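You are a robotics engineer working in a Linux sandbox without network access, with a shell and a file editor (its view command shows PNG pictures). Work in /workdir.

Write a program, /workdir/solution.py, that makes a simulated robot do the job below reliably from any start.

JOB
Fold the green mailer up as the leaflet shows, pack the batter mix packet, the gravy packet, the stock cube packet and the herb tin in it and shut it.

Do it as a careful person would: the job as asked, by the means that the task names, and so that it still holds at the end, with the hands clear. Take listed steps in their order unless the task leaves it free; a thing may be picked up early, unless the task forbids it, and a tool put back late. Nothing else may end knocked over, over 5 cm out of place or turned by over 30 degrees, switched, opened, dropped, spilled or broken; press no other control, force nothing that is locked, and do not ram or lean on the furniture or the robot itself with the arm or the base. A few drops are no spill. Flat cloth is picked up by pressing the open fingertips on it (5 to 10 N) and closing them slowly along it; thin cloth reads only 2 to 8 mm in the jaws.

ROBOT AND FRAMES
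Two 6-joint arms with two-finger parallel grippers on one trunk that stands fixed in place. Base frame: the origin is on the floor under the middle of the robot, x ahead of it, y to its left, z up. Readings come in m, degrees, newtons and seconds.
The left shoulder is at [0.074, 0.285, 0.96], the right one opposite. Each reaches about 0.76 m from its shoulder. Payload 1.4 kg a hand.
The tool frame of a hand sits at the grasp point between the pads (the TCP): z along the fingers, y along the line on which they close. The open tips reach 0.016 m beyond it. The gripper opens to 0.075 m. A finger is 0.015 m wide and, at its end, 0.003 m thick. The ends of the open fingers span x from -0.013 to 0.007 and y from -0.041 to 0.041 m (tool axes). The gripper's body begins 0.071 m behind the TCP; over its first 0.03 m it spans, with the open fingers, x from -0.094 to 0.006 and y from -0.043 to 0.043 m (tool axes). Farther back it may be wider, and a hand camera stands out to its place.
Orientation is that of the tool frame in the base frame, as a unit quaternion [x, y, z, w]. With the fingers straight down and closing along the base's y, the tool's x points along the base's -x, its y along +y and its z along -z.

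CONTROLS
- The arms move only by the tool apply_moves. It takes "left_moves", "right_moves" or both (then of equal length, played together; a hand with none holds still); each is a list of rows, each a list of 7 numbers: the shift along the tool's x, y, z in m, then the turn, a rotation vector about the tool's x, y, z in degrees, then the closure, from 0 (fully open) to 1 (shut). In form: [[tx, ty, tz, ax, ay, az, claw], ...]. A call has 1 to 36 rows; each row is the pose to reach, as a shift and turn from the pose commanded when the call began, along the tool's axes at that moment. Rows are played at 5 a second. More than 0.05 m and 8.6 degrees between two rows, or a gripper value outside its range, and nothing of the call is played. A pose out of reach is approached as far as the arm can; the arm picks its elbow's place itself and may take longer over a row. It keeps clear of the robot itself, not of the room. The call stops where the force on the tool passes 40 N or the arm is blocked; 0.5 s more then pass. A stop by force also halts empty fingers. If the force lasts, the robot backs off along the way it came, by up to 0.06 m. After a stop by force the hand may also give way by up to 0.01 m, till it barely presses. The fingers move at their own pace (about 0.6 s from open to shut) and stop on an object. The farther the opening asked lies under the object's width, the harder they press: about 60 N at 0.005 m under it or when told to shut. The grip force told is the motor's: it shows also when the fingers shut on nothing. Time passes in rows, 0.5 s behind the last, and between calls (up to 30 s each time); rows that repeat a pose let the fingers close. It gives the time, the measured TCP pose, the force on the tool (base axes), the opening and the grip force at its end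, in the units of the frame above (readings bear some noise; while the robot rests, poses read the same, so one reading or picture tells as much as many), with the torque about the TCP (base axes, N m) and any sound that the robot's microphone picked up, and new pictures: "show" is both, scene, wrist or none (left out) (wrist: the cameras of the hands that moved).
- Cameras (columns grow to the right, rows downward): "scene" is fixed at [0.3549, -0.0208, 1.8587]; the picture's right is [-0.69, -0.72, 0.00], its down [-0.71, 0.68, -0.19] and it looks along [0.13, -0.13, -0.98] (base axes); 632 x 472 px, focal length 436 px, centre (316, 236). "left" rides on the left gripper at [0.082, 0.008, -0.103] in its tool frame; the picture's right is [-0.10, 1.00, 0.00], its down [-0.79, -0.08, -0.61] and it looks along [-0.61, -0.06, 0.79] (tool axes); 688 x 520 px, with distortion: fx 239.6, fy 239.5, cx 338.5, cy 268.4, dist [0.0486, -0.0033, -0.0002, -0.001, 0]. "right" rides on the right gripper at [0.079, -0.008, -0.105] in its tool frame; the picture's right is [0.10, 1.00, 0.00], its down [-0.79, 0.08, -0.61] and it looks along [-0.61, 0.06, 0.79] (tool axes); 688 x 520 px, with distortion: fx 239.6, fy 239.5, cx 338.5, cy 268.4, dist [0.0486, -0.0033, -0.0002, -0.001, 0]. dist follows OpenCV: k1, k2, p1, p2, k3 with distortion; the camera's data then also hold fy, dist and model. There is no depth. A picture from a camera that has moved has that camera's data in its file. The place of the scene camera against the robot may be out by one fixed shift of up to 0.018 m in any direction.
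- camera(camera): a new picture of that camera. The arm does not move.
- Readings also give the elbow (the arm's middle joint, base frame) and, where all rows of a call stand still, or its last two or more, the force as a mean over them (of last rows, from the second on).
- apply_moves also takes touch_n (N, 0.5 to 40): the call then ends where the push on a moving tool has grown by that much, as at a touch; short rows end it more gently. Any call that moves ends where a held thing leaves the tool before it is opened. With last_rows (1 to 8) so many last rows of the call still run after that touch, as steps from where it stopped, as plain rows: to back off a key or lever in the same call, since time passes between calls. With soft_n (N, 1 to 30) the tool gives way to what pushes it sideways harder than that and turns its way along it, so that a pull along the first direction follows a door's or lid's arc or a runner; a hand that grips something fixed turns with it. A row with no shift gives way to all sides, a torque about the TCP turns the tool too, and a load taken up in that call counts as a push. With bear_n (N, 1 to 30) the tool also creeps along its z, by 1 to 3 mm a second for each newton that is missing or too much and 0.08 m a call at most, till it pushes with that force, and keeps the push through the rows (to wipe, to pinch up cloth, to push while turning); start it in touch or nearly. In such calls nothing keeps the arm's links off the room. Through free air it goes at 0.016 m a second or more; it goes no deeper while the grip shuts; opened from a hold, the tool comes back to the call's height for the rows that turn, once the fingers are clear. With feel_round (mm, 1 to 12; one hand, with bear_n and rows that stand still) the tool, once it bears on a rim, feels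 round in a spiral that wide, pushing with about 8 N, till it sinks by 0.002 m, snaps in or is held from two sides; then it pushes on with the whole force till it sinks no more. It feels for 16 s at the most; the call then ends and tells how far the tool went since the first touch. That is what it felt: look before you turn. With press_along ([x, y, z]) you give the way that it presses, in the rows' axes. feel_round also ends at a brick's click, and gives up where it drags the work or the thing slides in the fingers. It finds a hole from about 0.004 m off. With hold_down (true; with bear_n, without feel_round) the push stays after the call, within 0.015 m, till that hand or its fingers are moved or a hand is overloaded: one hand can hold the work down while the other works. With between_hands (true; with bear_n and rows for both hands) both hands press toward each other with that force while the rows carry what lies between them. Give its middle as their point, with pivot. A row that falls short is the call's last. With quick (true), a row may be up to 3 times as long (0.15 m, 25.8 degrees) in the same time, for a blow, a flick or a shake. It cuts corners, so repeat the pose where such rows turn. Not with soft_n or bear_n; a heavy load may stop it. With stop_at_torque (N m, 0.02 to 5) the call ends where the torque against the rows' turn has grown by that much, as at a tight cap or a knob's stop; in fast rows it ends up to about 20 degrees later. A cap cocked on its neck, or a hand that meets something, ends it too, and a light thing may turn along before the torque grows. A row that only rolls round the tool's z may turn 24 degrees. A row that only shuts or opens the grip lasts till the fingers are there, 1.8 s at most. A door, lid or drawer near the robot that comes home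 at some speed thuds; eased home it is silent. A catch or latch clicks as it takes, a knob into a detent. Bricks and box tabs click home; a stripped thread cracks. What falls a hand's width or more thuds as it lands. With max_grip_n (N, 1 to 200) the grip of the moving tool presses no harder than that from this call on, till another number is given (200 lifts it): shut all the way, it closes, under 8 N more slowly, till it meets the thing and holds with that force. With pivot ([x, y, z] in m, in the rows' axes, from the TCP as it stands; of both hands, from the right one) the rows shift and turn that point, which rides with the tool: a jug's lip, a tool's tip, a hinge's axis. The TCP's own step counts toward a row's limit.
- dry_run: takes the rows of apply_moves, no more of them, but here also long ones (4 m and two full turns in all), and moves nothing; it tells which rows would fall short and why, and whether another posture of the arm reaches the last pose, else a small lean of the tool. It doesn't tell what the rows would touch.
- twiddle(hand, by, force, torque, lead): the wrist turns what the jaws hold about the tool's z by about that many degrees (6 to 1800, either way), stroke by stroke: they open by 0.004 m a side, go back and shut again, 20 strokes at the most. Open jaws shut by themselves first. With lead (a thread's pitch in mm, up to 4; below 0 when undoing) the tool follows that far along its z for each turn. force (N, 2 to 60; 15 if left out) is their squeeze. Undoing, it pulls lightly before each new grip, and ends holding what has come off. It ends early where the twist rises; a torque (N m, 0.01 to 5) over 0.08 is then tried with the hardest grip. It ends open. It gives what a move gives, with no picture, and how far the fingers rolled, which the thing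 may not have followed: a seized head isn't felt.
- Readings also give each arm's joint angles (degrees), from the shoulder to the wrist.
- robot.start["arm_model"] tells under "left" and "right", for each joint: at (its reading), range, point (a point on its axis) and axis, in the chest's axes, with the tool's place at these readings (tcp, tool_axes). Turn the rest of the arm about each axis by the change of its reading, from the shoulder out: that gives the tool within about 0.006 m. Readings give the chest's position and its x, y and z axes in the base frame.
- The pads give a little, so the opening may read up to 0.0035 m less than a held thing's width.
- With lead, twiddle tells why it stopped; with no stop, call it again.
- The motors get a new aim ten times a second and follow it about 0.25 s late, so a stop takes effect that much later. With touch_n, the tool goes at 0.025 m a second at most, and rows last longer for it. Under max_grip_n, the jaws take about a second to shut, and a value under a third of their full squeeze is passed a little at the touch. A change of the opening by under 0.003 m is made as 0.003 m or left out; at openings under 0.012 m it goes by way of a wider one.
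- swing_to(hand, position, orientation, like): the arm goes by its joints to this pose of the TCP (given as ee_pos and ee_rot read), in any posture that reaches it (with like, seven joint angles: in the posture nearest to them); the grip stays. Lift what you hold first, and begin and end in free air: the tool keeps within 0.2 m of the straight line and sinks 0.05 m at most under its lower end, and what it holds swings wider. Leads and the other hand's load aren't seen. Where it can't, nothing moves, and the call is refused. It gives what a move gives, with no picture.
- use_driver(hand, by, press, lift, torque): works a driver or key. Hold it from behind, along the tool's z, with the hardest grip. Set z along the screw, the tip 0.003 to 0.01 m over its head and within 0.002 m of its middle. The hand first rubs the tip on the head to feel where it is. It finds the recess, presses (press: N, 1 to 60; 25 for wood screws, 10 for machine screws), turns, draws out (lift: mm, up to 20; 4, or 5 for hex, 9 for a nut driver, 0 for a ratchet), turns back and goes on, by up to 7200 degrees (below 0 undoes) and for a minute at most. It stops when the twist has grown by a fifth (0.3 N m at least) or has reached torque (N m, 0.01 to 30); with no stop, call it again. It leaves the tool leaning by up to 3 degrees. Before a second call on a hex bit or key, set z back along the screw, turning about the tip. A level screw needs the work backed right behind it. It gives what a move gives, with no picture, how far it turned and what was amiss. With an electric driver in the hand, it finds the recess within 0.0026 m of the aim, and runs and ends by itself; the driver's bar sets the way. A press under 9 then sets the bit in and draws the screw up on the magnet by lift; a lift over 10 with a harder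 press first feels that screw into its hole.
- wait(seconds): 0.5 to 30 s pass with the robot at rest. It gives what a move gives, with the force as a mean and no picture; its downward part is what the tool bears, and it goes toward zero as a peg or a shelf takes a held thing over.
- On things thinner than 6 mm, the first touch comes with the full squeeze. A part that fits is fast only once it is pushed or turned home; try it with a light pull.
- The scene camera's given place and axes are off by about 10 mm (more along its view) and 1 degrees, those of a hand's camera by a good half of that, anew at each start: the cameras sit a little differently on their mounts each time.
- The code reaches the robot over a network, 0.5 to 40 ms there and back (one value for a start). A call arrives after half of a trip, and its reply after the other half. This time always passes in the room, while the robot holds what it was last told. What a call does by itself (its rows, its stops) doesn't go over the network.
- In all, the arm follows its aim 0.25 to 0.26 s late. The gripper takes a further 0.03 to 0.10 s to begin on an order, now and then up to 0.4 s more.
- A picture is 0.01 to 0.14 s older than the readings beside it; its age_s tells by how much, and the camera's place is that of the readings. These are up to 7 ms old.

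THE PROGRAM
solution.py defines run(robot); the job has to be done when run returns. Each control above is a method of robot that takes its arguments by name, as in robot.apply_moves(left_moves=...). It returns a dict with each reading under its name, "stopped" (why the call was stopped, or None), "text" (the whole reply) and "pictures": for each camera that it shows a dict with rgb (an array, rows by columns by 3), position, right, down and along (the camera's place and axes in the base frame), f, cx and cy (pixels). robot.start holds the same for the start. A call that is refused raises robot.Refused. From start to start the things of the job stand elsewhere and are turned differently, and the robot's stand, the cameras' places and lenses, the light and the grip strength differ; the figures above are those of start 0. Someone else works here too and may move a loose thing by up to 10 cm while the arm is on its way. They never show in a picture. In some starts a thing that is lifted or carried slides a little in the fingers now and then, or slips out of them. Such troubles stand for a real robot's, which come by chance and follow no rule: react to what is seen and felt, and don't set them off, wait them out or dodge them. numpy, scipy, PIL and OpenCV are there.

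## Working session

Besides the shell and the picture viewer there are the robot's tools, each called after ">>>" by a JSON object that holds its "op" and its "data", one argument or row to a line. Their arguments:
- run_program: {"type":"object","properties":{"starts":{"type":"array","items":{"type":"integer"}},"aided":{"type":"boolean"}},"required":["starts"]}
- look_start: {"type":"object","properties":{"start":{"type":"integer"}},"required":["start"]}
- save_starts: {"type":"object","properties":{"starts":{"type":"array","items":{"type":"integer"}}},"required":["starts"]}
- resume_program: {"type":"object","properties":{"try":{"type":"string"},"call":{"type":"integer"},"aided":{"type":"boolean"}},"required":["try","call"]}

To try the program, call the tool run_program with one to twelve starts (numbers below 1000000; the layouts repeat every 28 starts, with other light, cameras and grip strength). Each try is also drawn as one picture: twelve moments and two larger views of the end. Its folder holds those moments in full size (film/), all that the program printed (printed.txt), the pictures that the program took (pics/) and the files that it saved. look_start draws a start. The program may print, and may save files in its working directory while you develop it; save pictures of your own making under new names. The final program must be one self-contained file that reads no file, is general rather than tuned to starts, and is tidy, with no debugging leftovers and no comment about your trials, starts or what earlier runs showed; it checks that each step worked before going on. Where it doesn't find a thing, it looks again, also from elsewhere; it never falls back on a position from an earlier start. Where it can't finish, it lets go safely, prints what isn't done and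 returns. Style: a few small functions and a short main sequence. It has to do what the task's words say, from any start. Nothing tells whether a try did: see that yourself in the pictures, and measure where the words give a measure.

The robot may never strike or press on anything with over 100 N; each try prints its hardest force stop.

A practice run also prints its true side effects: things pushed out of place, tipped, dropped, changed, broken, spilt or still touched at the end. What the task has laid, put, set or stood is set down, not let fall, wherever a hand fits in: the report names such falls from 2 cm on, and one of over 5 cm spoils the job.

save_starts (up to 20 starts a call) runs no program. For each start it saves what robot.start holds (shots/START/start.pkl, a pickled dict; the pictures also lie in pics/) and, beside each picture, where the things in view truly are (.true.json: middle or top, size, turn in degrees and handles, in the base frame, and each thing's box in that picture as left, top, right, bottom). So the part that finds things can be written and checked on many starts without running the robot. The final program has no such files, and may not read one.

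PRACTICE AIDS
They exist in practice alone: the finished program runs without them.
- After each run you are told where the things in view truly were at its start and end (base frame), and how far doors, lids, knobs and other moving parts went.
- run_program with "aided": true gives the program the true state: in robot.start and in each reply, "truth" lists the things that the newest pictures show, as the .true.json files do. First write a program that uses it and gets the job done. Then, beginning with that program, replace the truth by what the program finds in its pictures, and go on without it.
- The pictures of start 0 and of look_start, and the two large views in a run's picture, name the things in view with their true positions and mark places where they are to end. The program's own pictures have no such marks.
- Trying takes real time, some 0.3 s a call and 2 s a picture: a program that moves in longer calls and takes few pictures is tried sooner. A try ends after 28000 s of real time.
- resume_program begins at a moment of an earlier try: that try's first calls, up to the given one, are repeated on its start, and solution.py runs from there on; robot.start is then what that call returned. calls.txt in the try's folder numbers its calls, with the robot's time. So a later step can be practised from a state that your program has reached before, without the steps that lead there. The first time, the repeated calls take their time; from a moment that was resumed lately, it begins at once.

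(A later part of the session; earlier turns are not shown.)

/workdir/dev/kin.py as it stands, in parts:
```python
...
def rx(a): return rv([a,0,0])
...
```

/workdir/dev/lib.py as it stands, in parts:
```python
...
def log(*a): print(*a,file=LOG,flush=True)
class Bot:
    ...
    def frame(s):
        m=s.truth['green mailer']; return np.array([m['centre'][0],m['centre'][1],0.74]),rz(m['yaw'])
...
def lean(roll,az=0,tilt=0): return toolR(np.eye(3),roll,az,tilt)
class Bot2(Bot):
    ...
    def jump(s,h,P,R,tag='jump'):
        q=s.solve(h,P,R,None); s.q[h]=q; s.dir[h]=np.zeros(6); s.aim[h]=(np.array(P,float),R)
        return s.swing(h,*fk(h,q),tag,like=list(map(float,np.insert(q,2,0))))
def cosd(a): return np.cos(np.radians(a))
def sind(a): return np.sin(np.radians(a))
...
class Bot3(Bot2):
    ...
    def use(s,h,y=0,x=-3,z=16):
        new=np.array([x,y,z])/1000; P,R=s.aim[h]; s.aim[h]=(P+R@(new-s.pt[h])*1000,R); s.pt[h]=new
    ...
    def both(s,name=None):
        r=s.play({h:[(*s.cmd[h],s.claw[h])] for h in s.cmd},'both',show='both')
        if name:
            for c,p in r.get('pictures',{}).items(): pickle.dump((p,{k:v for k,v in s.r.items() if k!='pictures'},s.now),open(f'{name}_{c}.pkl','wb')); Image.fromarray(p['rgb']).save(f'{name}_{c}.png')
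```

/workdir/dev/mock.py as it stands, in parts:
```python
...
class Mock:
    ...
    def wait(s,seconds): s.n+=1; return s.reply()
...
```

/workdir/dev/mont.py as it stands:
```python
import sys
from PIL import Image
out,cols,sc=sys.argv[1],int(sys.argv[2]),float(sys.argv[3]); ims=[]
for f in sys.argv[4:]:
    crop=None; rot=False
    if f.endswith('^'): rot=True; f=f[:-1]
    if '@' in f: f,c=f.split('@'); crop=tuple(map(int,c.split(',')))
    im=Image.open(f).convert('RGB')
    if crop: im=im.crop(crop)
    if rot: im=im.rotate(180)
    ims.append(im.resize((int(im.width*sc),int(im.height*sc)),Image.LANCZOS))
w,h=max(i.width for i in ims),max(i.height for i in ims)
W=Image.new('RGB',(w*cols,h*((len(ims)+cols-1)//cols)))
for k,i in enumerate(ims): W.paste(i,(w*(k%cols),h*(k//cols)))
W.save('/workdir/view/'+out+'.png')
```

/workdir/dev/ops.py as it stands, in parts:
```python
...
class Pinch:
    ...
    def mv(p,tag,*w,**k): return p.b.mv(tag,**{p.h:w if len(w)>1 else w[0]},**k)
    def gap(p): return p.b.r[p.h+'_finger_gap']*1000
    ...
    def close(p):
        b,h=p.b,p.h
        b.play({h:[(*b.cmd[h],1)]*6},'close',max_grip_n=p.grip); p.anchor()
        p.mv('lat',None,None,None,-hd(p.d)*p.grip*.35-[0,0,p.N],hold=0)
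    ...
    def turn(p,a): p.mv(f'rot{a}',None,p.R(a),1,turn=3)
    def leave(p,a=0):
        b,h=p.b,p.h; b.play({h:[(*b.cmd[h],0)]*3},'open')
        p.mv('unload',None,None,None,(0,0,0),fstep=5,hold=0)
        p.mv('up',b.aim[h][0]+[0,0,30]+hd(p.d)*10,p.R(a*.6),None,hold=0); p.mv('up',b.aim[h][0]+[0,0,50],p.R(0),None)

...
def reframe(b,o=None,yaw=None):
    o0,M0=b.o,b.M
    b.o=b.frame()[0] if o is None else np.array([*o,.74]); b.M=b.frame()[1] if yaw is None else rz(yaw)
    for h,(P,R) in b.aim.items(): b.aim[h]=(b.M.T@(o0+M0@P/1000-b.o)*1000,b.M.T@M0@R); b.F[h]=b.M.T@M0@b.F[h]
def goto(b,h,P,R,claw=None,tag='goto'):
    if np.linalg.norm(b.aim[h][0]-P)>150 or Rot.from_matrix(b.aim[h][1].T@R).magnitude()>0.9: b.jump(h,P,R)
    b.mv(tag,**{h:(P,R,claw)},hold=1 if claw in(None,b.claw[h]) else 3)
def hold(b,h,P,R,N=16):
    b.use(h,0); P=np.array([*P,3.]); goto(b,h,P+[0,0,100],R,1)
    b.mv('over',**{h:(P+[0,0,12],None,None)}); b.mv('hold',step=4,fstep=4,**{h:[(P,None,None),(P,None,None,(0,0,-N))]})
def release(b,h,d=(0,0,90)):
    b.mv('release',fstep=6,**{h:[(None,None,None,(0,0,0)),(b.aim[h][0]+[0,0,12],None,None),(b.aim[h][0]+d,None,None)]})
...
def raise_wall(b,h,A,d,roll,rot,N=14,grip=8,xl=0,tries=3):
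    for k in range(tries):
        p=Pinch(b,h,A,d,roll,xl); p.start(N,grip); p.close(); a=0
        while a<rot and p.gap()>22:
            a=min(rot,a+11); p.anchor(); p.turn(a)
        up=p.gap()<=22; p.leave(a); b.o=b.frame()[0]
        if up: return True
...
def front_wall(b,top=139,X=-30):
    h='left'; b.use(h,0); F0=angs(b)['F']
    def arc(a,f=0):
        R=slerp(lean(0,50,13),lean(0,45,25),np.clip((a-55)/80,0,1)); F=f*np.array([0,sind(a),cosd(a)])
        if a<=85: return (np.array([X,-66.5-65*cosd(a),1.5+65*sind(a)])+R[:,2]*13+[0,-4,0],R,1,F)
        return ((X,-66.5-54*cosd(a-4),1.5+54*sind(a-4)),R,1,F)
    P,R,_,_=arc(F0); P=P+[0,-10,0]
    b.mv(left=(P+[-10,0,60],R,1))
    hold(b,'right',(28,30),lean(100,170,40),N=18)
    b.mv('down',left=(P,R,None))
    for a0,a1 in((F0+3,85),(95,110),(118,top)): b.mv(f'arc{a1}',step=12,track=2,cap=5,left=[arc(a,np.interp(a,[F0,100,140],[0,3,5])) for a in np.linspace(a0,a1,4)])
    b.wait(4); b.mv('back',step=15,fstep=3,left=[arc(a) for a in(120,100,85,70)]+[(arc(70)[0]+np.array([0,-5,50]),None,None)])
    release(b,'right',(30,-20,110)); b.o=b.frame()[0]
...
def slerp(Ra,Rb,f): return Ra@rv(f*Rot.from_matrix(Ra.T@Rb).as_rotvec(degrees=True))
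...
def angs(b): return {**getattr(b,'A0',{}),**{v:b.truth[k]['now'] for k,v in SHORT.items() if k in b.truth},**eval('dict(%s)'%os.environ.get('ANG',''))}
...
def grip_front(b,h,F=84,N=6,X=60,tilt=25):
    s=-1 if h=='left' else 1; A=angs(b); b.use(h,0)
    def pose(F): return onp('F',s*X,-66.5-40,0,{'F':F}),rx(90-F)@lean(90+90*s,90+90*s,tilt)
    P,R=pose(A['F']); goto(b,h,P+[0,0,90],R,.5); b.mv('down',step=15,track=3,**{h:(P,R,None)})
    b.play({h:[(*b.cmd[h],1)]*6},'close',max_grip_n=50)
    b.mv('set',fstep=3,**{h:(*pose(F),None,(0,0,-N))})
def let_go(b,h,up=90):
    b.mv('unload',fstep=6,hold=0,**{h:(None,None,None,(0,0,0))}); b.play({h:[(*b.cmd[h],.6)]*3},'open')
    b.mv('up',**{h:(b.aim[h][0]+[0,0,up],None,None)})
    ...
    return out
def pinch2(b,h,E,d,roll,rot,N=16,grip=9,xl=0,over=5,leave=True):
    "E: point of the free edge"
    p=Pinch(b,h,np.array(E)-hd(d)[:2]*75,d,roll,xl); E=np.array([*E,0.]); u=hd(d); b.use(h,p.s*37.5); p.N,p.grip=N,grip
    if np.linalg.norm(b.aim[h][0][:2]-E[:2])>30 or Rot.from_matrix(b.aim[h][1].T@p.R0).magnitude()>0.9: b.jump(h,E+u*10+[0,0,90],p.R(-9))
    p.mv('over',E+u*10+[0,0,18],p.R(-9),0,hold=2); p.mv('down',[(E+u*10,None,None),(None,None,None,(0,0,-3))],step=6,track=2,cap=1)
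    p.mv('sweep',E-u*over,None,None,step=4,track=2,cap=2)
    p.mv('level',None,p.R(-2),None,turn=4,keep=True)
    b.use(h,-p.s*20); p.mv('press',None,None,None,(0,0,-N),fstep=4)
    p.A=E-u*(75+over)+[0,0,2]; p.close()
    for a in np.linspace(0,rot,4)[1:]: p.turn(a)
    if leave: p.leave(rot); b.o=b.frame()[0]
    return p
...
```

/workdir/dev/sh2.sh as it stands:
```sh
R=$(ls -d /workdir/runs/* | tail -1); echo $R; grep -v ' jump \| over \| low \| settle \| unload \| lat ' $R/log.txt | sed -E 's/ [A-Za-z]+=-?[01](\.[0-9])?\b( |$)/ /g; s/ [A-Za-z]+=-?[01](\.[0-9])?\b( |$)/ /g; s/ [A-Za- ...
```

```bash
cd /workdir; cat >> dev/ops.py <<'E'
def back_wall2(b,top=143):
    h='left'; b.use(h,0)
    def arc(a,X=-78):
        az=np.interp(a,[20,60,120],[25,10,0]); return ((X,66.5+120*cosd(a),3+120*sind(a)),lean(90+az,az,np.interp(a,[90,150],[58,45])),1)
    P,R,_=arc(2,-185); goto(b,h,np.array(P)+[0,-20,90],R,1)
    grip_front(b,'right',X=75,tilt=30,F=angs(b)['F']); G=b.aim['right'][0].copy()
    b.mv('lift',step=12,fstep=4,right=[(None,None,None,(0,0,0)),(G+[0,0,70],None,None)]); b.both('lift')
    b.mv('pre',left=(np.array(P)+[0,-20,12],None,None)); b.mv('pre',step=6,track=2,left=(np.array(P)+[0,-20,0],None,None))
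    b.mv('in',step=12,track=3,left=[arc(2,-135),arc(5,-100)])
    b.mv('lower',step=12,right=(G,None,None)); let_go(b,'right',60); b.both('low'); b.o=b.frame()[0]
    hold(b,'right',(85,-25),lean(200,178,28),N=17)
    b.mv('arc',step=18,track=3,left=[arc(a) for a in np.arange(15,56,8)])
    b.mv('arc',step=18,track=3,left=[arc(a) for a in np.arange(63,104,8)]); b.wait(3)
    b.mv('back',step=25,left=[arc(a) for a in range(95,40,-10)])
    release(b,'right',(20,0,70)); b.o=b.frame()[0]; hold(b,'right',(163,-25),lean(100,180,34),N=17)
    for a0,a1 in((52,100),(108,top-4)): b.mv(f'arc{a1}',step=18,track=3,left=[arc(a) for a in np.linspace(a0,a1,7)])
    b.wait(4); b.mv('back',step=25,left=[arc(a) for a in range(top-15,68,-10)])
    b.mv('out',left=(b.aim[h][0]+[-110,0,20],lean(115,25,50),None))
    release(b,'right'); b.o=b.frame()[0]
E
cat > solution.py <<'E'
import sys,time; sys.path.insert(0,'/workdir/dev')
from ops import *
@guard
def run(robot):
    b=Bot3(robot,'/workdir/runs/061_start21/st/44.pkl'); h='left'
    pinch2(b,h,(-40,-131),-90,0,42,16,11,12)
    if angs(b)['F']<10: return
    raise_wall(b,h,(-40,-61),-90,0,44,16,11,12); b.both('s1')
    if angs(b)['F']<40: return
    front_wall(b); b.mv(left=((-60,-20,160),None,0)); b.both('s2')
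    back_wall2(b); reframe(b); b.both('s3')
E
ANG=F=60 python3 dev/mock.py 21 /workdir/runs/061_start21/st/r44.pkl; grep -A1 '!\|EXC' /tmp/mock/log.txt | cut -c1-150 | head -20
```

```text
mock done 101 calls 119 s
   PLATFORM! right [ 75. -86.  66.] 0.007
   PLATFORM cmd! right [ 75. -86.  66.]
   PLATFORM! right [ 75. -86.  51.] 0.005
   PLATFORM cmd! right [ 75. -86.  51.]
   PLATFORM! right [ 75. -86.  36.] 0.002
   PLATFORM cmd! right [ 75. -86.  36.]
   PLATFORM! right [ 75. -86.  36.] 0.002
   PLATFORM cmd! right [ 75. -86.  36.]
#103 down | r(76 -86.7 35.1) e(1 0 -1) r(0 0 0) F(0 1 2) g38 | M(0 0 2 y-0 t0)   
--
   PLATFORM! right [ 75. -86.  36.] 0.002
   PLATFORM cmd! right [ 75. -86.  36.]
   PLATFORM! right [ 75. -86.  36.] 0.002
   PLATFORM cmd! right [ 75. -86.  36.]
   PLATFORM! right [ 75. -86.  36.] 0.002
   PLATFORM cmd! right [ 75. -86.  36.]
#105 set | r(111 -105.5 -5.6) e(36 -19 -42) r(-5 -8 0) F(0 1 2) g0 | M(0 0 2 y-0 t0)   
   PLATFORM! right [ 75. -86.  36.] 0.002
   PLATFORM cmd! right [ 75. -86.  36.]
   PLATFORM! right [ 75. -86.  36.] 0.002
```

```bash
cd /workdir; ANG=F=80 python3 dev/mock.py 21 /workdir/runs/061_start21/st/r44.pkl; grep -A1 '!\|EXC' /tmp/mock/log.txt | cut -c1-150 | head -8
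```

```text
mock done 101 calls 118 s
```

>>> {"op": "resume_program", "data": {
  "try": "061_start21",
  "call": 44,
  "aided": true
}}

```text
start 21: the program ran to its end; ended at 278 s after 134 calls; force stops 0; side effects: none; picture: runs/062_start21/film.png
truly, at the start (base frame, m): green mailer middle [0.414, 0.092, 0.741], turned -101.0 degrees; batter mix packet middle [0.533, -0.244, 0.755], turned -33.0 degrees; green mailer inside top [0.418, 0.091, 0.743], turned -101.0 degrees; gravy packet middle [0.489, -0.304, 0.754], turned -38.0 degrees; stock cube packet middle [0.445, -0.363, 0.753], turned -34.0 degrees; herb tin middle [0.401, -0.423, 0.754], turned -39.0 degrees; green mailer right front ear middle [0.291, -0.021, 0.741], turned to -0.0 degrees (shut 90.0, open 0.0); green mailer front wall middle [0.317, 0.112, 0.741], turned to 0.0 degrees (shut 90.0, open 0.0); green mailer right outer wall middle [0.386, -0.046, 0.741], turned to 0.0 degrees (shut 90.0, open 0.0); green mailer right wall top middle [0.378, -0.081, 0.741], turned to 0.0 degrees (shut 90.0, open 0.0); green mailer right inner wall middle [0.371, -0.116, 0.741], turned to 0.0 degrees (shut 90.0, open 0.0); green mailer right back ear middle [0.483, -0.06, 0.741], turned to 0.0 degrees (shut 90.0, open 0.0); small steel tray middle [0.469, -0.331, 0.746], turned -36.0 degrees; green mailer left front ear middle [0.345, 0.243, 0.741], turned to -0.0 degrees (shut 90.0, open 0.0); green mailer back wall middle [0.511, 0.072, 0.741], turned to -0.0 degrees (shut 90.0, open 0.0); green mailer left outer wall middle [0.442, 0.23, 0.741], turned to 0.0 degrees (shut 90.0, open 0.0)
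truly, at the end (base frame, m): green mailer middle [0.41, 0.204, 0.742], turned -86.0 degrees; batter mix packet middle [0.533, -0.244, 0.755], turned -33.0 degrees; green mailer inside top [0.414, 0.205, 0.743], turned -86.0 degrees; gravy packet middle [0.489, -0.304, 0.754], turned -38.0 degrees; stock cube packet middle [0.445, -0.363, 0.753], turned -34.0 degrees; herb tin middle [0.401, -0.423, 0.754], turned -39.0 degrees; green mailer right front ear middle [0.34, 0.064, 0.769], turned to -0.7 degrees (shut 90.0, open 0.0); green mailer right wall top middle [0.423, 0.028, 0.742], turned to 0.4 degrees (shut 90.0, open 0.0); green mailer right outer wall middle [0.42, 0.064, 0.742], turned to -0.0 degrees (shut 90.0, open 0.0); green mailer right inner wall middle [0.426, -0.007, 0.742], turned to 0.1 degrees (shut 90.0, open 0.0); green mailer left back ear middle [0.497, 0.346, 0.742], turned to 0.6 degrees (shut 90.0, open 0.0); green mailer left inner wall middle [0.394, 0.416, 0.742], turned to 0.0 degrees (shut 90.0, open 0.0); green mailer left wall top middle [0.397, 0.381, 0.742], turned to 0.0 degrees (shut 90.0, open 0.0); green mailer right back ear middle [0.517, 0.077, 0.742], turned to 0.0 degrees (shut 90.0, open 0.0); green mailer left outer wall middle [0.4, 0.345, 0.742], turned to 0.2 degrees (shut 90.0, open 0.0); green mailer front wall middle [0.33, 0.198, 0.771], turned to 64.2 degrees (shut 90.0, open 0.0)
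truly, parts that move: green mailer right front ear turns from 90 (shut) to 0 (open) degrees: -0 at the start, -9.9 to -0 on the way, -0.7 at the end; green mailer front wall turns from 90 (shut) to 0 (open) degrees: 0 at the start, 0 to 139.7 on the way, 64.2 at the end; green mailer right outer wall turns from 90 (shut) to 0 (open) degrees: 0 at the start, 0 to 0.1 on the way, -0 at the end; green mailer right wall top turns from 90 (shut) to 0 (open) degrees: 0 at the start, 0 to 0.4 on the way, 0.4 at the end; green mailer right inner wall turns from 90 (shut) to 0 (open) degrees: 0 at the start, 0 to 0.1 on the way, 0.1 at the end; green mailer right back ear turns from 90 (shut) to 0 (open) degrees: 0 at the start, 0 to 0 on the way, 0 at the end; green mailer left front ear turns from 90 (shut) to 0 (open) degrees: -0 at the start, -9.9 to -0 on the way, -0.7 at the end; green mailer back wall turns from 90 (shut) to 0 (open) degrees: -0 at the start, -0.1 to -0 on the way, -0 at the end
```

```bash
cd /workdir; bash dev/sh2.sh 90 | grep -v "over\|settle\| up\|unload\|goto" | sed -E 's/ [A-Za-z]+=-?0\.[0-9]//g'
```

```text
/workdir/runs/062_start21
#48 down | l(-40 -141.8 -1.6) e(0 -1 -2) F(0 1 1) g75 | M(0 0 2 y-0 t0)   
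#51 sweep | l(-41 -134.8 -0.9) e(-1 -9 -1) F(0 -2 2) g75 | M(0 0 2 y-0 t0)   
#52 level | l(-40 -123.6 4.5) e(0 2 5) F(0 -3 6) g75 | M(1 8 1 y-0 t0)   
#53 press | l(-41 -68.8 4.7) e(-1 0 3) F(0 -6 26) g75 | M(1 8 1 y-0 t0)   
#54 close | l(-41 -68.1 5.4) e(-1 0 3) F(0 -4 24) g74 | M(1 8 1 y-0 t0)   
#56 rot14.0 | l(-40 -47.9 7.4) e(0 3 5) F(2 -8 24) g74 | M(1 8 1 y-0 t0) F=17.7  
#57 rot28.0 | l(-39 -46.0 8.1) e(1 5 6) F(1 -5 23) g72 | M(1 8 1 y-0 t0) F=33.2  
#58 rot42.0 | l(-38 -37.8 -2.0) e(2 13 -4) F(0 -2 18) g38 | M(1 12 2 y-0 t0) F=16.1  
#59 open | l(-39 -50.6 8.8) e(1 0 7) F(0 -3 18) g73 | M(1 12 2 y-0 t0) F=16.1  
#67 down | l(-39 -59.0 8.1) e(1 2 5) F(0 1 9) g75 | M(0 0 2 y-0 t0) F=16.1  
#68 press | l(-42 -80.9 4.7) e(-2 -2 3) F(0 2 28) g74 | M(0 0 2 y-0 t0) F=16.1  
#69 close | l(-42 -84.0 3.9) e(-2 -6 2) F(1 -2 30) g63 | M(-0 -3 2 y-0 t0) F=16.2  
#71 rot11 | l(-40 -67.3 7.1) e(0 -6 5) F(1 -6 26) g61 | M(-0 -3 2 y-0 t0) F=31.6  
#72 rot22 | l(-39 -67.2 8.4) e(1 -6 6) F(1 -7 24) g60 | M(-0 -3 2 y-0 t0) F=42.7  
#73 rot33 | l(-39 -66.1 9.1) e(1 -5 7) F(1 -4 21) g58 | M(-0 -3 2 y-0 t0) F=54.1  
#74 rot44 | l(-38 -64.4 10.0) e(2 -3 8) F(1 -5 22) g58 | M(-0 -3 2 y-0 t0) F=64.4  
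#75 open | l(-38 -69.2 14.9) e(2 -8 13) F(1 -4 23) g73 | M(-0 -3 2 y-0 t0) F=29.9  
#82 down | l(-39 -61.3 6.8) e(1 0 4) F(-1 -1 11) g75 | M(0 0 2 y-0 t0) F=29.3  
#83 press | l(-41 -81.4 3.3) e(-1 -3 1) F(-1 -5 30) g75 | M(0 0 2 y-0 t0) F=29.3  
#84 close | l(-41 -80.9 3.3) e(-1 -2 1) F(0 -6 27) g73 | M(0 0 2 y-0 t0) F=29.3  
#86 rot11 | l(-39 -55.1 6.5) e(1 6 4) F(0 -6 24) g62 | M(0 0 2 y-0 t0) F=37.5  
#87 rot22 | l(-39 -58.8 8.3) e(1 2 6) F(1 -5 24) g60 | M(0 0 2 y-0 t0) F=50.9  
#88 rot33 | l(-39 -59.0 8.3) e(1 2 6) F(1 -4 22) g55 | M(0 3 2 y-0 t0) F=60.7  
#89 rot44 | l(-38 -58.7 10.0) e(2 2 8) F(1 -3 22) g54 | M(0 3 1 y-0 t0) F=71.9  
#90 open | l(-38 -63.8 15.7) e(2 -3 14) F(-1 -4 24) g72 | M(0 3 2 y-0 t0) F=34.2  
#97 down | l(-40 -60.8 6.6) e(0 0 4) F(-1 -3 12) g74 | M(0 0 2 y-0 t0) F=34.2  
#98 press | l(-42 -80.6 3.7) e(-2 -2 2) F(-1 -5 29) g74 | M(0 0 2 y-0 t0) F=34.2  
#99 close | l(-42 -80.8 3.3) e(-2 -2 1) F(0 -6 26) g73 | M(0 0 2 y-0 t0) F=34.1  
#101 rot11 | l(-41 -49.5 5.6) e(-1 11 4) F(-1 -6 23) g49 | M(0 0 1 y-0 t0) F=55  
#102 rot22 | l(-40 -43.9 2.5) e(0 17 1) F(0 -4 19) g13 | M(0 0 1 y-0 t0) F=99.6  
#103 open | l(-40 -70.4 13.6) e(0 -9 12) F(1 -4 28) g73 | M(0 0 2 y-0 t0) F=49.4  
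#107 both | l(-43 -69.9 82.2) e(-3 1 0) F(0 0 -1) g75 | r(425 -52.0 220.5) e(5 8 1) F(0 1 1) g0 | M(0 0 2 y-0 t0) F=49.4  
#108  | l(-38 -119.8 98.8) e(0 1 1) F(0 1 1) g48 | M(0 0 2 y-0 t0) F=49.4  
#112 hold | r(29 24.9 -0.1) e(1 -5 -3) F(3 -2 21) g0 | M(0 0 1 y-0 t0) F=49.4  
#113 down | l(-31 -121.2 37.1) e(-2 -1 -1) F(0 0 0) g0 | M(0 0 1 y-0 t0) F=49.4  
#118 arc85 | l(-28 -71.5 54.7) e(-1 2 1) F(-1 -4 1) g0 | M(0 0 1 y-0 t0) F=87.4  
#121 arc110 | l(-28 -50.4 53.1) e(2 1 0) F(0 -4 0) g0 | M(-1 0 1 y-0 t0) F=110.4  
#124 arc139 | l(-28 -29.0 40.3) e(2 -1 1) F(2 -6 6) g0 | M(-1 0 1 y-0 t0) F=139.2 LFe=-8.5 RFe=-8.5  
#125 wait | l(-28 -28.7 39.9) e(2 0 0) F(0 -6 6) g0 | r(29 24.8 -0.2) e(1 -5 -3) F(1 -1 22) g0 | M(-1 0 1 y-0 t0) F=139.7 LFe=-9.9 RFe=-9.9  
#126 back | l(-29 -95.6 98.2) e(-2 0 -2) F(0 1 -1) g0 | M(-1 0 1 y-0 t0) F=80.7  
#127 release | r(53 11.0 114.4) e(-5 1 1) F(-1 2 0) g0 | M(-1 0 1 y-0 t0) F=80.7  
#128  | l(-61 -20.4 155.4) e(-1 0 -5) F(0 -2 -1) g75 | M(0 0 1 y-0 t0) F=80.7  
#129 both | l(-61 -21.5 155.3) e(-1 -2 -5) F(-1 -2 0) g75 | r(55 10.0 113.9) e(-3 0 1) F(-1 1 -1) g0 | M(0 0 1 y-0 t0) F=80.7  
#136 down | r(72 -71.0 42.4) e(-3 2 1) F(0 -1 1) g38 | M(0 0 1 y-0 t0) F=80.7  
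#137 close | r(72 -70.6 42.6) e(-3 2 2) F(0 0 1) g2 | M(0 3 2 y-0 t0) F=80.5  
#138 set | r(72 -72.6 41.4) e(-3 0 0) F(0 -1 6) g2 | M(0 3 2 y-0 t0) F=80.4  
#139 lift | r(77 -75.1 104.2) e(0 0 0) F(0 0 0) g0 | M(8 5 2 y1 t0) F=79.3 STOP stopped in row 8 (right hand): the held thing left the tool; the commanded pose is now the measured one 
#140 both | l(-192 165.9 101.7) e(0 0 0) F(-1 0 -1) g0 | r(77 -75.2 104.1) e(0 0 0) F(1 0 0) g0 | M(8 5 2 y1 t0) F=79.3  
#141 pre | l(-186 167.3 18.8) e(-1 1 0) F(-1 0 1) g0 | M(8 5 2 y1 t0) F=79.3  
#143 pre | l(-185 165.9 5.9) e(0 0 -1) F(0 -2 1) g0 | M(8 5 2 y1 t0) F=79.3  
#146 in | l(-100 187.4 14.2) e(0 1 1) F(-2 3 -2) g0 | M(9 5 2 y1 t0) F=79.3  
#147 lower | r(66 -70.7 49.7) e(-9 2 9) F(0 1 1) g0 | M(-16 41 2 y4 t0) F=55.2  
#149 open | r(69 -73.0 43.8) e(-6 0 3) F(0 0 0) g30 | M(-16 41 2 y4 t0) F=64.2  
#151 both | l(-100 187.9 14.3) e(0 2 1) F(-2 4 -1) g0 | r(73 -73.5 101.8) e(-2 -1 1) F(0 -1 -1) g30 | M(-16 41 2 y4 t0) F=64.2  
#154 hold | r(90 -31.3 2.1) e(5 -6 -1) F(0 -1 23) g0 | M(0 0 1 y4 t0) F=64.2  
#157 arc | l(-80 131.5 102.1) e(-2 -4 1) F(2 -3 0) g0 | M(0 0 1 y4 t0) F=64.2  
#160 arc | l(-77 36.8 116.3) e(1 -3 -4) F(-1 3 -1) g0 | M(0 0 1 y4 t0) F=64.2  
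#161 wait | l(-77 36.7 116.2) e(1 -3 -4) F(0 2 0) g0 | r(90 -31.2 2.1) e(5 -6 -1) F(0 -1 23) g0 | M(0 0 1 y4 t0) F=64.2  
#162 back | l(-78 155.8 91.4) e(0 4 4) F(-1 1 0) g0 | M(0 0 1 y4 t0) F=64.2  
#163 release | r(103 -23.0 75.6) e(-2 2 3) F(-2 1 -1) g0 | M(0 0 2 y4 t0) F=64.2  
#167 hold | r(168 -25.5 -0.6) e(5 0 -4) F(0 1 20) g0 | M(0 0 2 y4 t0) F=64.2  
#170 arc100 | l(-78 45.8 125.0) e(0 0 4) F(-1 3 0) g0 | M(0 0 2 y4 t0)  
#173 arc139 | l(-78 -24.9 80.1) e(0 -1 -2) F(-1 1 0) g0 | M(0 0 2 y4 t0) F=64.2  
#174 wait | l(-79 -24.5 79.9) e(-1 0 -2) F(-1 2 -1) g0 | r(168 -25.8 -0.7) e(5 -1 -4) F(1 1 21) g0 | M(0 0 2 y4 t0) F=64.2  
#175 back | l(-78 88.9 118.0) e(0 -3 -2) F(1 -3 1) g0 | M(0 0 2 y4 t0)  
#176 out | l(-186 88.8 136.3) e(2 -3 -4) F(0 1 -1) g0 | M(0 0 2 y4 t0) F=64.2  
#177 release | r(166 -24.2 89.9) e(3 1 -3) F(0 0 -1) g0 | M(0 0 2 y4 t0) F=64.2  
#178 both | l(-180 101.5 136.2) e(2 -3 -4) F(-1 1 -1) g0 | r(164 -36.5 89.8) e(4 0 -3) F(0 0 -1) g0 | M(0 0 2 y0 t0) F=64.2  
```

```bash
cd /workdir; grep -n "^13[7-9]\|^140" runs/062_start21/calls.txt | cut -c1-250; ls runs/062_start21/film; python3 - <<'E'
import pickle
for n in(138,139):
    r=pickle.load(open(f'/workdir/runs/062_start21/st/r{n}.pkl','rb')); print(r['text'][:900]); print()
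E
python3 dev/mont.py r62 2 1 runs/062_start21/lift_right.png runs/062_start21/lift_scene.png
```

```text
137:137 215.1 s apply_moves
138:138 216.2 s apply_moves
139:139 219.1 s apply_moves
140:140 219.8 s apply_moves
00_0s.png
01_17s.png
02_40s.png
03_57s.png
04_87s.png
05_108s.png
06_136s.png
07_164s.png
08_197s.png
09_220s.png
10_260s.png
11_278s.png
clock: 216.2
left_ee_pos: [0.5248, 0.3932, 0.8551]
left_ee_rot: [-0.208, 0.849, -0.477, 0.094]
left_contact_force: [-3.2, -3.1, 0.2]
left_ft_torque: [0.08, -0.01, -0.02]
left_finger_gap: 0.0
left_gripper_force: 0.1
left_joint angles: [-28.4, 67.9, 0.0, 46.0, 71.7, 32.0, -4.0]
left_elbow: [0.2929, 0.4259, 1.059]
right_ee_pos: [0.2897, 0.1096, 0.8]
right_ee_rot: [0.686, -0.664, -0.145, -0.261]
right_contact_force: [-0.9, -0.5, 5.7]
right_ft_torque: [0.25, -0.02, -0.02]
right_finger_gap: 0.0022
right_gripper_force: 51.6
right_joint angles: [60.4, 34.3, 0.0, 107.7, 4.2, 81.8, -29.0]
right_elbow: [0.1429, -0.1531, 1.1781]
right joints allow a turn about the tool's z of: [70.0, -90.0]
chest position: [-0.0001, -0.0001, 0.9602]
chest axes: [[1.0, 0.0, 0.0001], [0.0, 1.0, 0.0], [-0.0001, 0.0, 1.0]]

clock: 219.1
left_ee_pos: [0.525, 0.3937, 0.8547]
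left_ee_rot: [-0.208, 0.849, -0.476, 0.095]
left_contact_force: [0.1, 0.8, 0.2]
left_ft_torque: [-0.01, 0.01, 0.01]
left_finger_gap: 0.0
left_gripper_force: 0.1
left_joint angles: [-28.5, 67.9, 0.0, 46.0, 71.5, 32.1, -4.0]
left_elbow: [0.2929, 0.4259, 1.059]
right_ee_pos: [0.2875, 0.1053, 0.8617]
right_ee_rot: [0.688, -0.666, -0.142, -0.251]
right_contact_force: [-0.4, -0.2, -0.3]
right_ft_torque: [0.01, 0.0, -0.01]
right_finger_gap: 0.0
right_gripper_force: 39.1
right_joint angles: [60.4, 27.0, 0.0, 102.5, 17.9, 81.8, -29.1]
right_elbow: [0.1289, -0.178, 1.195]
right joints allow a turn about the tool's z of: [150.0, -90.0]
chest position: [-0.0, -0.0001, 0.9602]
chest axes: [[1.0, 0.0, 0.0], [0.0, 1.0, 0.0], [0.0, 0.0, 1.0]]
stopped in row 8 (right hand): the held thing left the tool; the commanded pose is now the measured one
```

```bash
cd /workdir; cat > solution.py <<'E'
import sys,time; sys.path.insert(0,'/workdir/dev')
from ops import *
@guard
def run(robot):
    b=Bot3(robot,'/workdir/runs/062_start21/st/138.pkl'); G,R=b.aim['right']; G=G.copy()
    b.mv('unload',fstep=4,right=(None,None,None,(0,0,0)))
    H=np.array([0,-66.5,0])
    for a in(6,12,18,24,30):
        b.mv(f'pitch{a}',track=3,right=(H+rx(a)@(G-H),rx(a)@R,None))
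    b.both('a')
    b.mv('back',track=3,right=(G,R,None))
    for z in range(8,73,8):
        r=b.mv(f'lift{z}',right=(G+[0,0,z],None,None))
        if r['stopped']: break
    b.both('b')
E
ANG=F=80 python3 dev/mock.py 21 /workdir/runs/062_start21/st/r138.pkl; grep -A1 '!\|EXC' /tmp/mock/log.txt | cut -c1-150 | head -8
```

```text
mock done 20 calls 19 s
   PLATFORM cmd! right [ 75. -83.  38.]
   PLATFORM! right [ 75. -85.  37.] 0.009
   PLATFORM cmd! right [ 75. -85.  37.]
   PLATFORM! right [ 75. -85.  37.] 0.009
   PLATFORM cmd! right [ 75. -85.  37.]
#142 pitch18 | r(68 -79.7 49.9) e(-7 6 13) r(1 2 0) F(0 -1 6) g0 | M(0 3 2 y-0 t0) F=80.4 RFe=-0.7  
   PLATFORM! right [ 75. -87.  36.] -0.0
   PLATFORM cmd! right [ 75. -87.  36.]
```

```bash
cd /workdir; cat > solution.py <<'E'
import sys,time; sys.path.insert(0,'/workdir/dev')
from ops import *
@guard
def run(robot):
    b=Bot3(robot,'/workdir/runs/062_start21/st/138.pkl'); G,R=b.aim['right']; G=G.copy()
    b.mv('unload',fstep=4,right=(None,None,None,(0,0,0)))
    for z in range(8,81,8):
        r=b.mv(f'lift{z}',right=(G+[0,0,z],None,None))
        log('    lid',[ (k,b.now[k]['centre']) for k in ('lid','left lid wing') if k in b.now], r['right_gripper_force'], r['right_ft_torque'])
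        if r['stopped']: break
    b.both('b')
E
```

```text
(no output)
```

>>> {"op": "resume_program", "data": {
  "try": "062_start21",
  "call": 138,
  "aided": true
}}

```text
start 21: the program ran to its end; ended at 227 s after 12 calls; force stops 0; side effects: kit box front is still touched; picture: runs/063_start21/film.png
truly, at the start (base frame, m): green mailer middle [0.414, 0.092, 0.741], turned -101.0 degrees; batter mix packet middle [0.533, -0.244, 0.755], turned -33.0 degrees; green mailer inside top [0.418, 0.091, 0.743], turned -101.0 degrees; gravy packet middle [0.489, -0.304, 0.754], turned -38.0 degrees; stock cube packet middle [0.445, -0.363, 0.753], turned -34.0 degrees; herb tin middle [0.401, -0.423, 0.754], turned -39.0 degrees; green mailer right front ear middle [0.291, -0.021, 0.741], turned to -0.0 degrees (shut 90.0, open 0.0); green mailer front wall middle [0.317, 0.112, 0.741], turned to 0.0 degrees (shut 90.0, open 0.0); green mailer right outer wall middle [0.386, -0.046, 0.741], turned to 0.0 degrees (shut 90.0, open 0.0); green mailer right wall top middle [0.378, -0.081, 0.741], turned to 0.0 degrees (shut 90.0, open 0.0); green mailer right inner wall middle [0.371, -0.116, 0.741], turned to 0.0 degrees (shut 90.0, open 0.0); green mailer right back ear middle [0.483, -0.06, 0.741], turned to 0.0 degrees (shut 90.0, open 0.0); small steel tray middle [0.469, -0.331, 0.746], turned -36.0 degrees; green mailer left front ear middle [0.345, 0.243, 0.741], turned to -0.0 degrees (shut 90.0, open 0.0); green mailer back wall middle [0.511, 0.072, 0.741], turned to -0.0 degrees (shut 90.0, open 0.0); green mailer left outer wall middle [0.442, 0.23, 0.741], turned to 0.0 degrees (shut 90.0, open 0.0)
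truly, at the end (base frame, m): green mailer middle [0.365, 0.177, 0.794], turned -90.0 degrees; batter mix packet middle [0.533, -0.244, 0.755], turned -33.0 degrees; green mailer inside top [0.369, 0.177, 0.795], turned -90.0 degrees; gravy packet middle [0.489, -0.304, 0.754], turned -38.0 degrees; stock cube packet middle [0.445, -0.363, 0.753], turned -34.0 degrees; herb tin middle [0.401, -0.423, 0.754], turned -39.0 degrees; green mailer right front ear middle [0.295, 0.043, 0.841], turned to -0.7 degrees (shut 90.0, open 0.0); green mailer front wall middle [0.295, 0.178, 0.837], turned to 72.4 degrees (shut 90.0, open 0.0); green mailer right outer wall middle [0.366, 0.036, 0.8], turned to -0.0 degrees (shut 90.0, open 0.0); green mailer left back ear middle [0.461, 0.312, 0.773], turned to 0.5 degrees (shut 90.0, open 0.0); green mailer right wall top middle [0.366, 0.0, 0.801], turned to 0.0 degrees (shut 90.0, open 0.0); green mailer left lid wing middle [0.56, 0.298, 0.758], turned to 1.0 degrees (shut 90.0, open 0.0); green mailer right inner wall middle [0.366, -0.035, 0.803], turned to -0.0 degrees (shut 90.0, open 0.0); green mailer left inner wall middle [0.364, 0.389, 0.787], turned to 0.0 degrees (shut 90.0, open 0.0); green mailer left wall top middle [0.364, 0.354, 0.788], turned to 0.0 degrees (shut 90.0, open 0.0); green mailer left outer wall middle [0.364, 0.318, 0.789], turned to 0.6 degrees (shut 90.0, open 0.0)
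truly, parts that move: green mailer right front ear turns from 90 (shut) to 0 (open) degrees: -0 at the start, -9.9 to -0 on the way, -0.7 at the end; green mailer front wall turns from 90 (shut) to 0 (open) degrees: 0 at the start, 0 to 139.7 on the way, 72.4 at the end; green mailer right outer wall turns from 90 (shut) to 0 (open) degrees: 0 at the start, 0 to 0.1 on the way, -0 at the end; green mailer right wall top turns from 90 (shut) to 0 (open) degrees: 0 at the start, 0 to 0 on the way, 0 at the end; green mailer right inner wall turns from 90 (shut) to 0 (open) degrees: 0 at the start, 0 to 0 on the way, -0 at the end; green mailer right back ear turns from 90 (shut) to 0 (open) degrees: 0 at the start, 0 to 0 on the way, 0 at the end; green mailer left front ear turns from 90 (shut) to 0 (open) degrees: -0 at the start, -9.9 to -0 on the way, -0.7 at the end; green mailer back wall turns from 90 (shut) to 0 (open) degrees: -0 at the start, -0 to -0 on the way, -0 at the end
```

```bash
cd /workdir; bash dev/sh2.sh 90 | sed -E 's/ [A-Za-z]+=-?0\.[0-9]//g'
```

```text
/workdir/runs/063_start21
#140 lift8 | r(71 -71.5 43.7) e(-4 1 -5) F(0 1 0) g2 | M(0 3 2 y-0 t0) F=80.4  
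    lid [('left lid wing', [0.57, 0.31, 0.742])] 50.4 [0.18, -0.05, -0.01]
#141 lift16 | r(76 -73.9 51.9) e(1 -1 -5) F(-1 0 -1) g2 | M(6 -0 6 y-0 t1) F=80.6  
    lid [('left lid wing', [0.566, 0.304, 0.742])] 50.9 [0.09, -0.04, -0.02]
#142 lift24 | r(79 -74.9 56.9) e(4 -2 -8) F(-1 0 -1) g2 | M(9 -2 10 y-0 t2) F=80.3  
    lid [('left lid wing', [0.564, 0.301, 0.743])] 50.5 [0.05, -0.01, -0.02]
#143 lift32 | r(80 -75.7 64.7) e(5 -3 -8) F(0 0 -1) g2 | M(10 -3 16 y-0 t3) F=79.3  
    lid [('left lid wing', [0.563, 0.3, 0.745])] 50.7 [0.01, -0.01, 0.01]
#144 lift40 | r(80 -76.4 71.8) e(5 -3 -9) F(-1 -1 -2) g2 | M(11 -3 22 y-0 t4) F=78.2  
    lid [('left lid wing', [0.562, 0.299, 0.747])] 51.1 [0.03, -0.01, 0.0]
#145 lift48 | r(80 -75.5 79.4) e(5 -3 -10) F(0 0 -1) g2 | M(11 -3 28 y-0 t5) F=77.1  
    lid [('left lid wing', [0.562, 0.299, 0.749])] 51.4 [0.01, -0.03, -0.02]
#146 lift56 | r(81 -75.8 87.4) e(6 -3 -10) F(0 -1 -2) g2 | M(11 -4 34 y-0 t6) F=75.9  
    lid [('left lid wing', [0.562, 0.299, 0.751])] 50.8 [0.01, -0.03, 0.03]
#147 lift64 | r(81 -76.4 95.1) e(6 -3 -10) F(0 0 -2) g2 | M(11 -4 40 y-0 t7) F=74.8  
    lid [('left lid wing', [0.561, 0.298, 0.753])] 51.4 [0.01, 0.03, -0.02]
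#148 lift72 | r(81 -76.3 103.6) e(6 -3 -9) F(0 0 -2) g2 | M(11 -4 47 y-0 t8) F=73.5  
    lid [('left lid wing', [0.56, 0.298, 0.756])] 50.9 [0.0, -0.01, 0.02]
#149 lift80 | r(81 -76.0 111.6) e(6 -3 -9) F(0 -1 -2) g2 | M(11 -4 54 y-0 t10) F=72.4  
    lid [('left lid wing', [0.56, 0.298, 0.758])] 50.7 [0.01, 0.0, 0.03]
#150 both | l(-191 165.9 102.3) e(-6 0 5) F(2 -3 0) g0 | r(81 -76.0 111.6) e(6 -3 -9) F(1 0 -2) g2 | M(11 -4 54 y-0 t10) F=72.4  
```

```bash
cd /workdir; python3 - <<'E'
s=open('dev/ops.py').read()
s=s.replace("def pinch2(b,h,E,d,roll,rot,N=16,grip=9,xl=0,over=5,leave=True):","def pinch2(b,h,E,d,roll,rot,N=16,grip=9,xl=0,over=5,leave=True,y=20,need=0):")
s=s.replace("b.use(h,-p.s*20); p.mv('press',None,None,None,(0,0,-N),fstep=4)\n    p.A=E-u*(75+over)+[0,0,2]; p.close()\n    for a in np.linspace(0,rot,4)[1:]: p.turn(a)",
"b.use(h,-p.s*y); p.mv('press',None,None,None,(0,0,-N),fstep=4)\n    p.A=E-u*(75+over)+[0,0,2]; p.close()\n    if p.gap()<need: p.leave(0); b.o=b.frame()[0]; return None\n    for a in np.linspace(0,rot,4)[1:].round(): p.turn(a)")
s=s.replace("R=slerp(lean(0,50,13),lean(0,45,25),np.clip((a-55)/80,0,1))","R=slerp(lean(0,50,np.interp(a,[20,50],[6,13])),lean(0,45,25),np.clip((a-55)/80,0,1))")
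s=s.replace("for a0,a1 in((F0+3,85),(95,110),(118,top)): b.mv(f'arc{a1}',step=12,track=2,cap=5,left=[arc(a,np.interp(a,[F0,100,140],[0,3,5]))","for a0,a1 in((F0+3,50),(58,85),(95,110),(118,top)): b.mv(f'arc{a1}',step=12,track=2,cap=5,left=[arc(a,np.interp(a,[F0,F0+8,100,140],[0,3,3,5]))")
open('dev/ops.py','w').write(s)
E
cat > solution.py <<'E'
import sys,time; sys.path.insert(0,'/workdir/dev')
from ops import *
@guard
def run(robot):
    b=Bot3(robot,'/workdir/runs/061_start21/st/44.pkl'); h='left'
    b.jump('right',(560,-60,220),lean(90))
    for E,d,xl in(((243,0),0,15),((-243,0),180,0)):
        for N in(20,26):
            if pinch2(b,h,E,d,90,42,N,9,xl,y=30,need=67): break
    pinch2(b,h,(-152,208),180,90,45,14,8,-20)
    pinch2(b,h,(-40,-131),-90,0,34,16,11,12); b.both('s1')
    if angs(b)['F']<10: return
    front_wall(b); b.mv(left=((-60,-20,160),None,0)); b.both('s2')
E
ANG=F=16 python3 dev/mock.py 21 /workdir/runs/061_start21/st/r44.pkl; grep -A1 '!\|EXC' /tmp/mock/log.txt | cut -c1-150 | head -20
```

```text
mock done 128 calls 142 s
   PLATFORM! left [ -39. -142.   66.] 0.005
   PLATFORM! left [ -39. -142.   66.] 0.005
#149  | l(-39 -140.9 67.1) e(0 1 1) r(1 0 0) F(0 1 0) g0 | M(0 0 2 y-0 t0)   
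--
   PLATFORM! left [ -36. -142.   46.] -0.0
   PLATFORM cmd! left [ -36. -142.   46.]
   PLATFORM! left [ -32. -142.   26.] -0.0
   PLATFORM cmd! left [ -32. -142.   26.]
   PLATFORM! left [ -29. -142.    6.] -0.0
   PLATFORM cmd! left [ -29. -142.    6.]
   PLATFORM! left [ -29. -142.    6.] -0.0
   PLATFORM cmd! left [ -29. -142.    6.]
#154 down | l(-33 -145.8 3.0) e(-4 -4 -3) r(0 1 0) F(0 1 0) g0 | M(0 0 2 y-0 t0)   
```

```bash
cd /workdir; cat >> dev/ops.py <<'E'
def front_wall2(b,top=139,X=-30):
    h='left'; b.use(h,-37.5); F0=angs(b)['F']
    def arc(a,f=0):
        R=slerp(lean(0,45,6),lean(0,45,25),np.clip((a-45)/90,0,1)); k=np.interp(a,[15,70],[45,0]); F=f*np.array([0,sind(a+k),cosd(a+k)])
        if a<=85: return (np.array([X,-66.5-65*cosd(a),1.5+65*sind(a)])+R[:,2]*12+[0,-1,0],R,0,F)
        return ((X,-66.5-54*cosd(a-2),1.5+54*sind(a-2)),R,0,F)
    P,R,_,_=arc(F0); P=P+[0,-10,0]
    b.mv(left=(P+[-10,0,60],R,0))
    hold(b,'right',(40,30),lean(100,170,40),N=18)
    b.mv('down',step=12,track=3,left=(P,R,None)); b.mv('touch',step=5,fstep=2,left=(arc(F0)[0],None,None,(0,5,0)))
    for a0,a1 in((F0+5,45),(55,85),(95,110),(118,top)): b.mv(f'arc{a1}',step=10,track=2,cap=5,left=[arc(a,np.interp(a,[30,60,100,140],[7,4,3,5])) for a in np.linspace(a0,a1,4)])
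    b.wait(4); b.mv('back',step=15,fstep=3,left=[arc(a) for a in(120,100,85,70)]+[(arc(70)[0]+np.array([0,-5,50]),None,None)])
    release(b,'right',(30,-20,110)); b.o=b.frame()[0]
E
sed -i 's/front_wall(b)/front_wall2(b)/' solution.py
ANG=F=16 python3 dev/mock.py 21 /workdir/runs/061_start21/st/r44.pkl; grep -A1 '!\|EXC' /tmp/mock/log.txt | cut -c1-150 | head -20
```

```text
mock done 133 calls 146 s
```

>>> {"op": "resume_program", "data": {
  "try": "061_start21",
  "call": 44,
  "aided": true
}}

```text
start 21: the program ran to its end; ended at 252 s after 131 calls; force stops 0; side effects: none; picture: runs/064_start21/film.png
truly, at the start (base frame, m): green mailer middle [0.414, 0.092, 0.741], turned -101.0 degrees; batter mix packet middle [0.533, -0.244, 0.755], turned -33.0 degrees; green mailer inside top [0.418, 0.091, 0.743], turned -101.0 degrees; gravy packet middle [0.489, -0.304, 0.754], turned -38.0 degrees; stock cube packet middle [0.445, -0.363, 0.753], turned -34.0 degrees; herb tin middle [0.401, -0.423, 0.754], turned -39.0 degrees; green mailer right front ear middle [0.291, -0.021, 0.741], turned to -0.0 degrees (shut 90.0, open 0.0); green mailer front wall middle [0.317, 0.112, 0.741], turned to 0.0 degrees (shut 90.0, open 0.0); green mailer right outer wall middle [0.386, -0.046, 0.741], turned to 0.0 degrees (shut 90.0, open 0.0); green mailer right wall top middle [0.378, -0.081, 0.741], turned to 0.0 degrees (shut 90.0, open 0.0); green mailer right inner wall middle [0.371, -0.116, 0.741], turned to 0.0 degrees (shut 90.0, open 0.0); green mailer right back ear middle [0.483, -0.06, 0.741], turned to 0.0 degrees (shut 90.0, open 0.0); small steel tray middle [0.469, -0.331, 0.746], turned -36.0 degrees; green mailer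 left front ear middle [0.345, 0.243, 0.741], turned to -0.0 degrees (shut 90.0, open 0.0); green mailer back wall middle [0.511, 0.072, 0.741], turned to -0.0 degrees (shut 90.0, open 0.0); green mailer left outer wall middle [0.442, 0.23, 0.741], turned to 0.0 degrees (shut 90.0, open 0.0)
truly, at the end (base frame, m): green mailer middle [0.385, 0.169, 0.741], turned -91.0 degrees; batter mix packet middle [0.533, -0.244, 0.755], turned -33.0 degrees; green mailer inside top [0.389, 0.169, 0.743], turned -91.0 degrees; gravy packet middle [0.489, -0.304, 0.754], turned -38.0 degrees; stock cube packet middle [0.445, -0.363, 0.753], turned -34.0 degrees; herb tin middle [0.401, -0.423, 0.754], turned -39.0 degrees; green mailer right front ear middle [0.312, 0.035, 0.772], turned to -0.7 degrees (shut 90.0, open 0.0); green mailer right outer wall middle [0.384, 0.028, 0.742], turned to 0.0 degrees (shut 90.0, open 0.0); green mailer front wall middle [0.314, 0.17, 0.773], turned to 81.8 degrees (shut 90.0, open 0.0); green mailer right wall top middle [0.383, -0.007, 0.742], turned to -0.2 degrees (shut 90.0, open 0.0); green mailer right back ear middle [0.481, 0.034, 0.742], turned to 0.0 degrees (shut 90.0, open 0.0); green mailer back wall middle [0.484, 0.169, 0.742], turned to 0.0 degrees (shut 90.0, open 0.0); green mailer right inner wall middle [0.383, -0.043, 0.742], turned to 0.9 degrees (shut 90.0, open 0.0); green mailer left front ear middle [0.315, 0.305, 0.772], turned to -0.7 degrees (shut 90.0, open 0.0); green mailer left outer wall middle [0.386, 0.31, 0.742], turned to 0.0 degrees (shut 90.0, open 0.0); green mailer left back ear middle [0.484, 0.303, 0.742], turned to 0.0 degrees (shut 90.0, open 0.0)
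truly, parts that move: green mailer right front ear turns from 90 (shut) to 0 (open) degrees: -0 at the start, -13.1 to -0 on the way, -0.7 at the end; green mailer front wall turns from 90 (shut) to 0 (open) degrees: 0 at the start, 0 to 141.2 on the way, 81.8 at the end; green mailer right outer wall turns from 90 (shut) to 0 (open) degrees: 0 at the start, 0 to 0.2 on the way, 0 at the end; green mailer right wall top turns from 90 (shut) to 0 (open) degrees: 0 at the start, -0.4 to 0 on the way, -0.2 at the end; green mailer right inner wall turns from 90 (shut) to 0 (open) degrees: 0 at the start, 0 to 3.3 on the way, 0.9 at the end; green mailer right back ear turns from 90 (shut) to 0 (open) degrees: 0 at the start, 0 to 0 on the way, 0 at the end; green mailer left front ear turns from 90 (shut) to 0 (open) degrees: -0 at the start, -13.1 to -0 on the way, -0.7 at the end; green mailer back wall turns from 90 (shut) to 0 (open) degrees: -0 at the start, -0 to -0 on the way, 0 at the end
```

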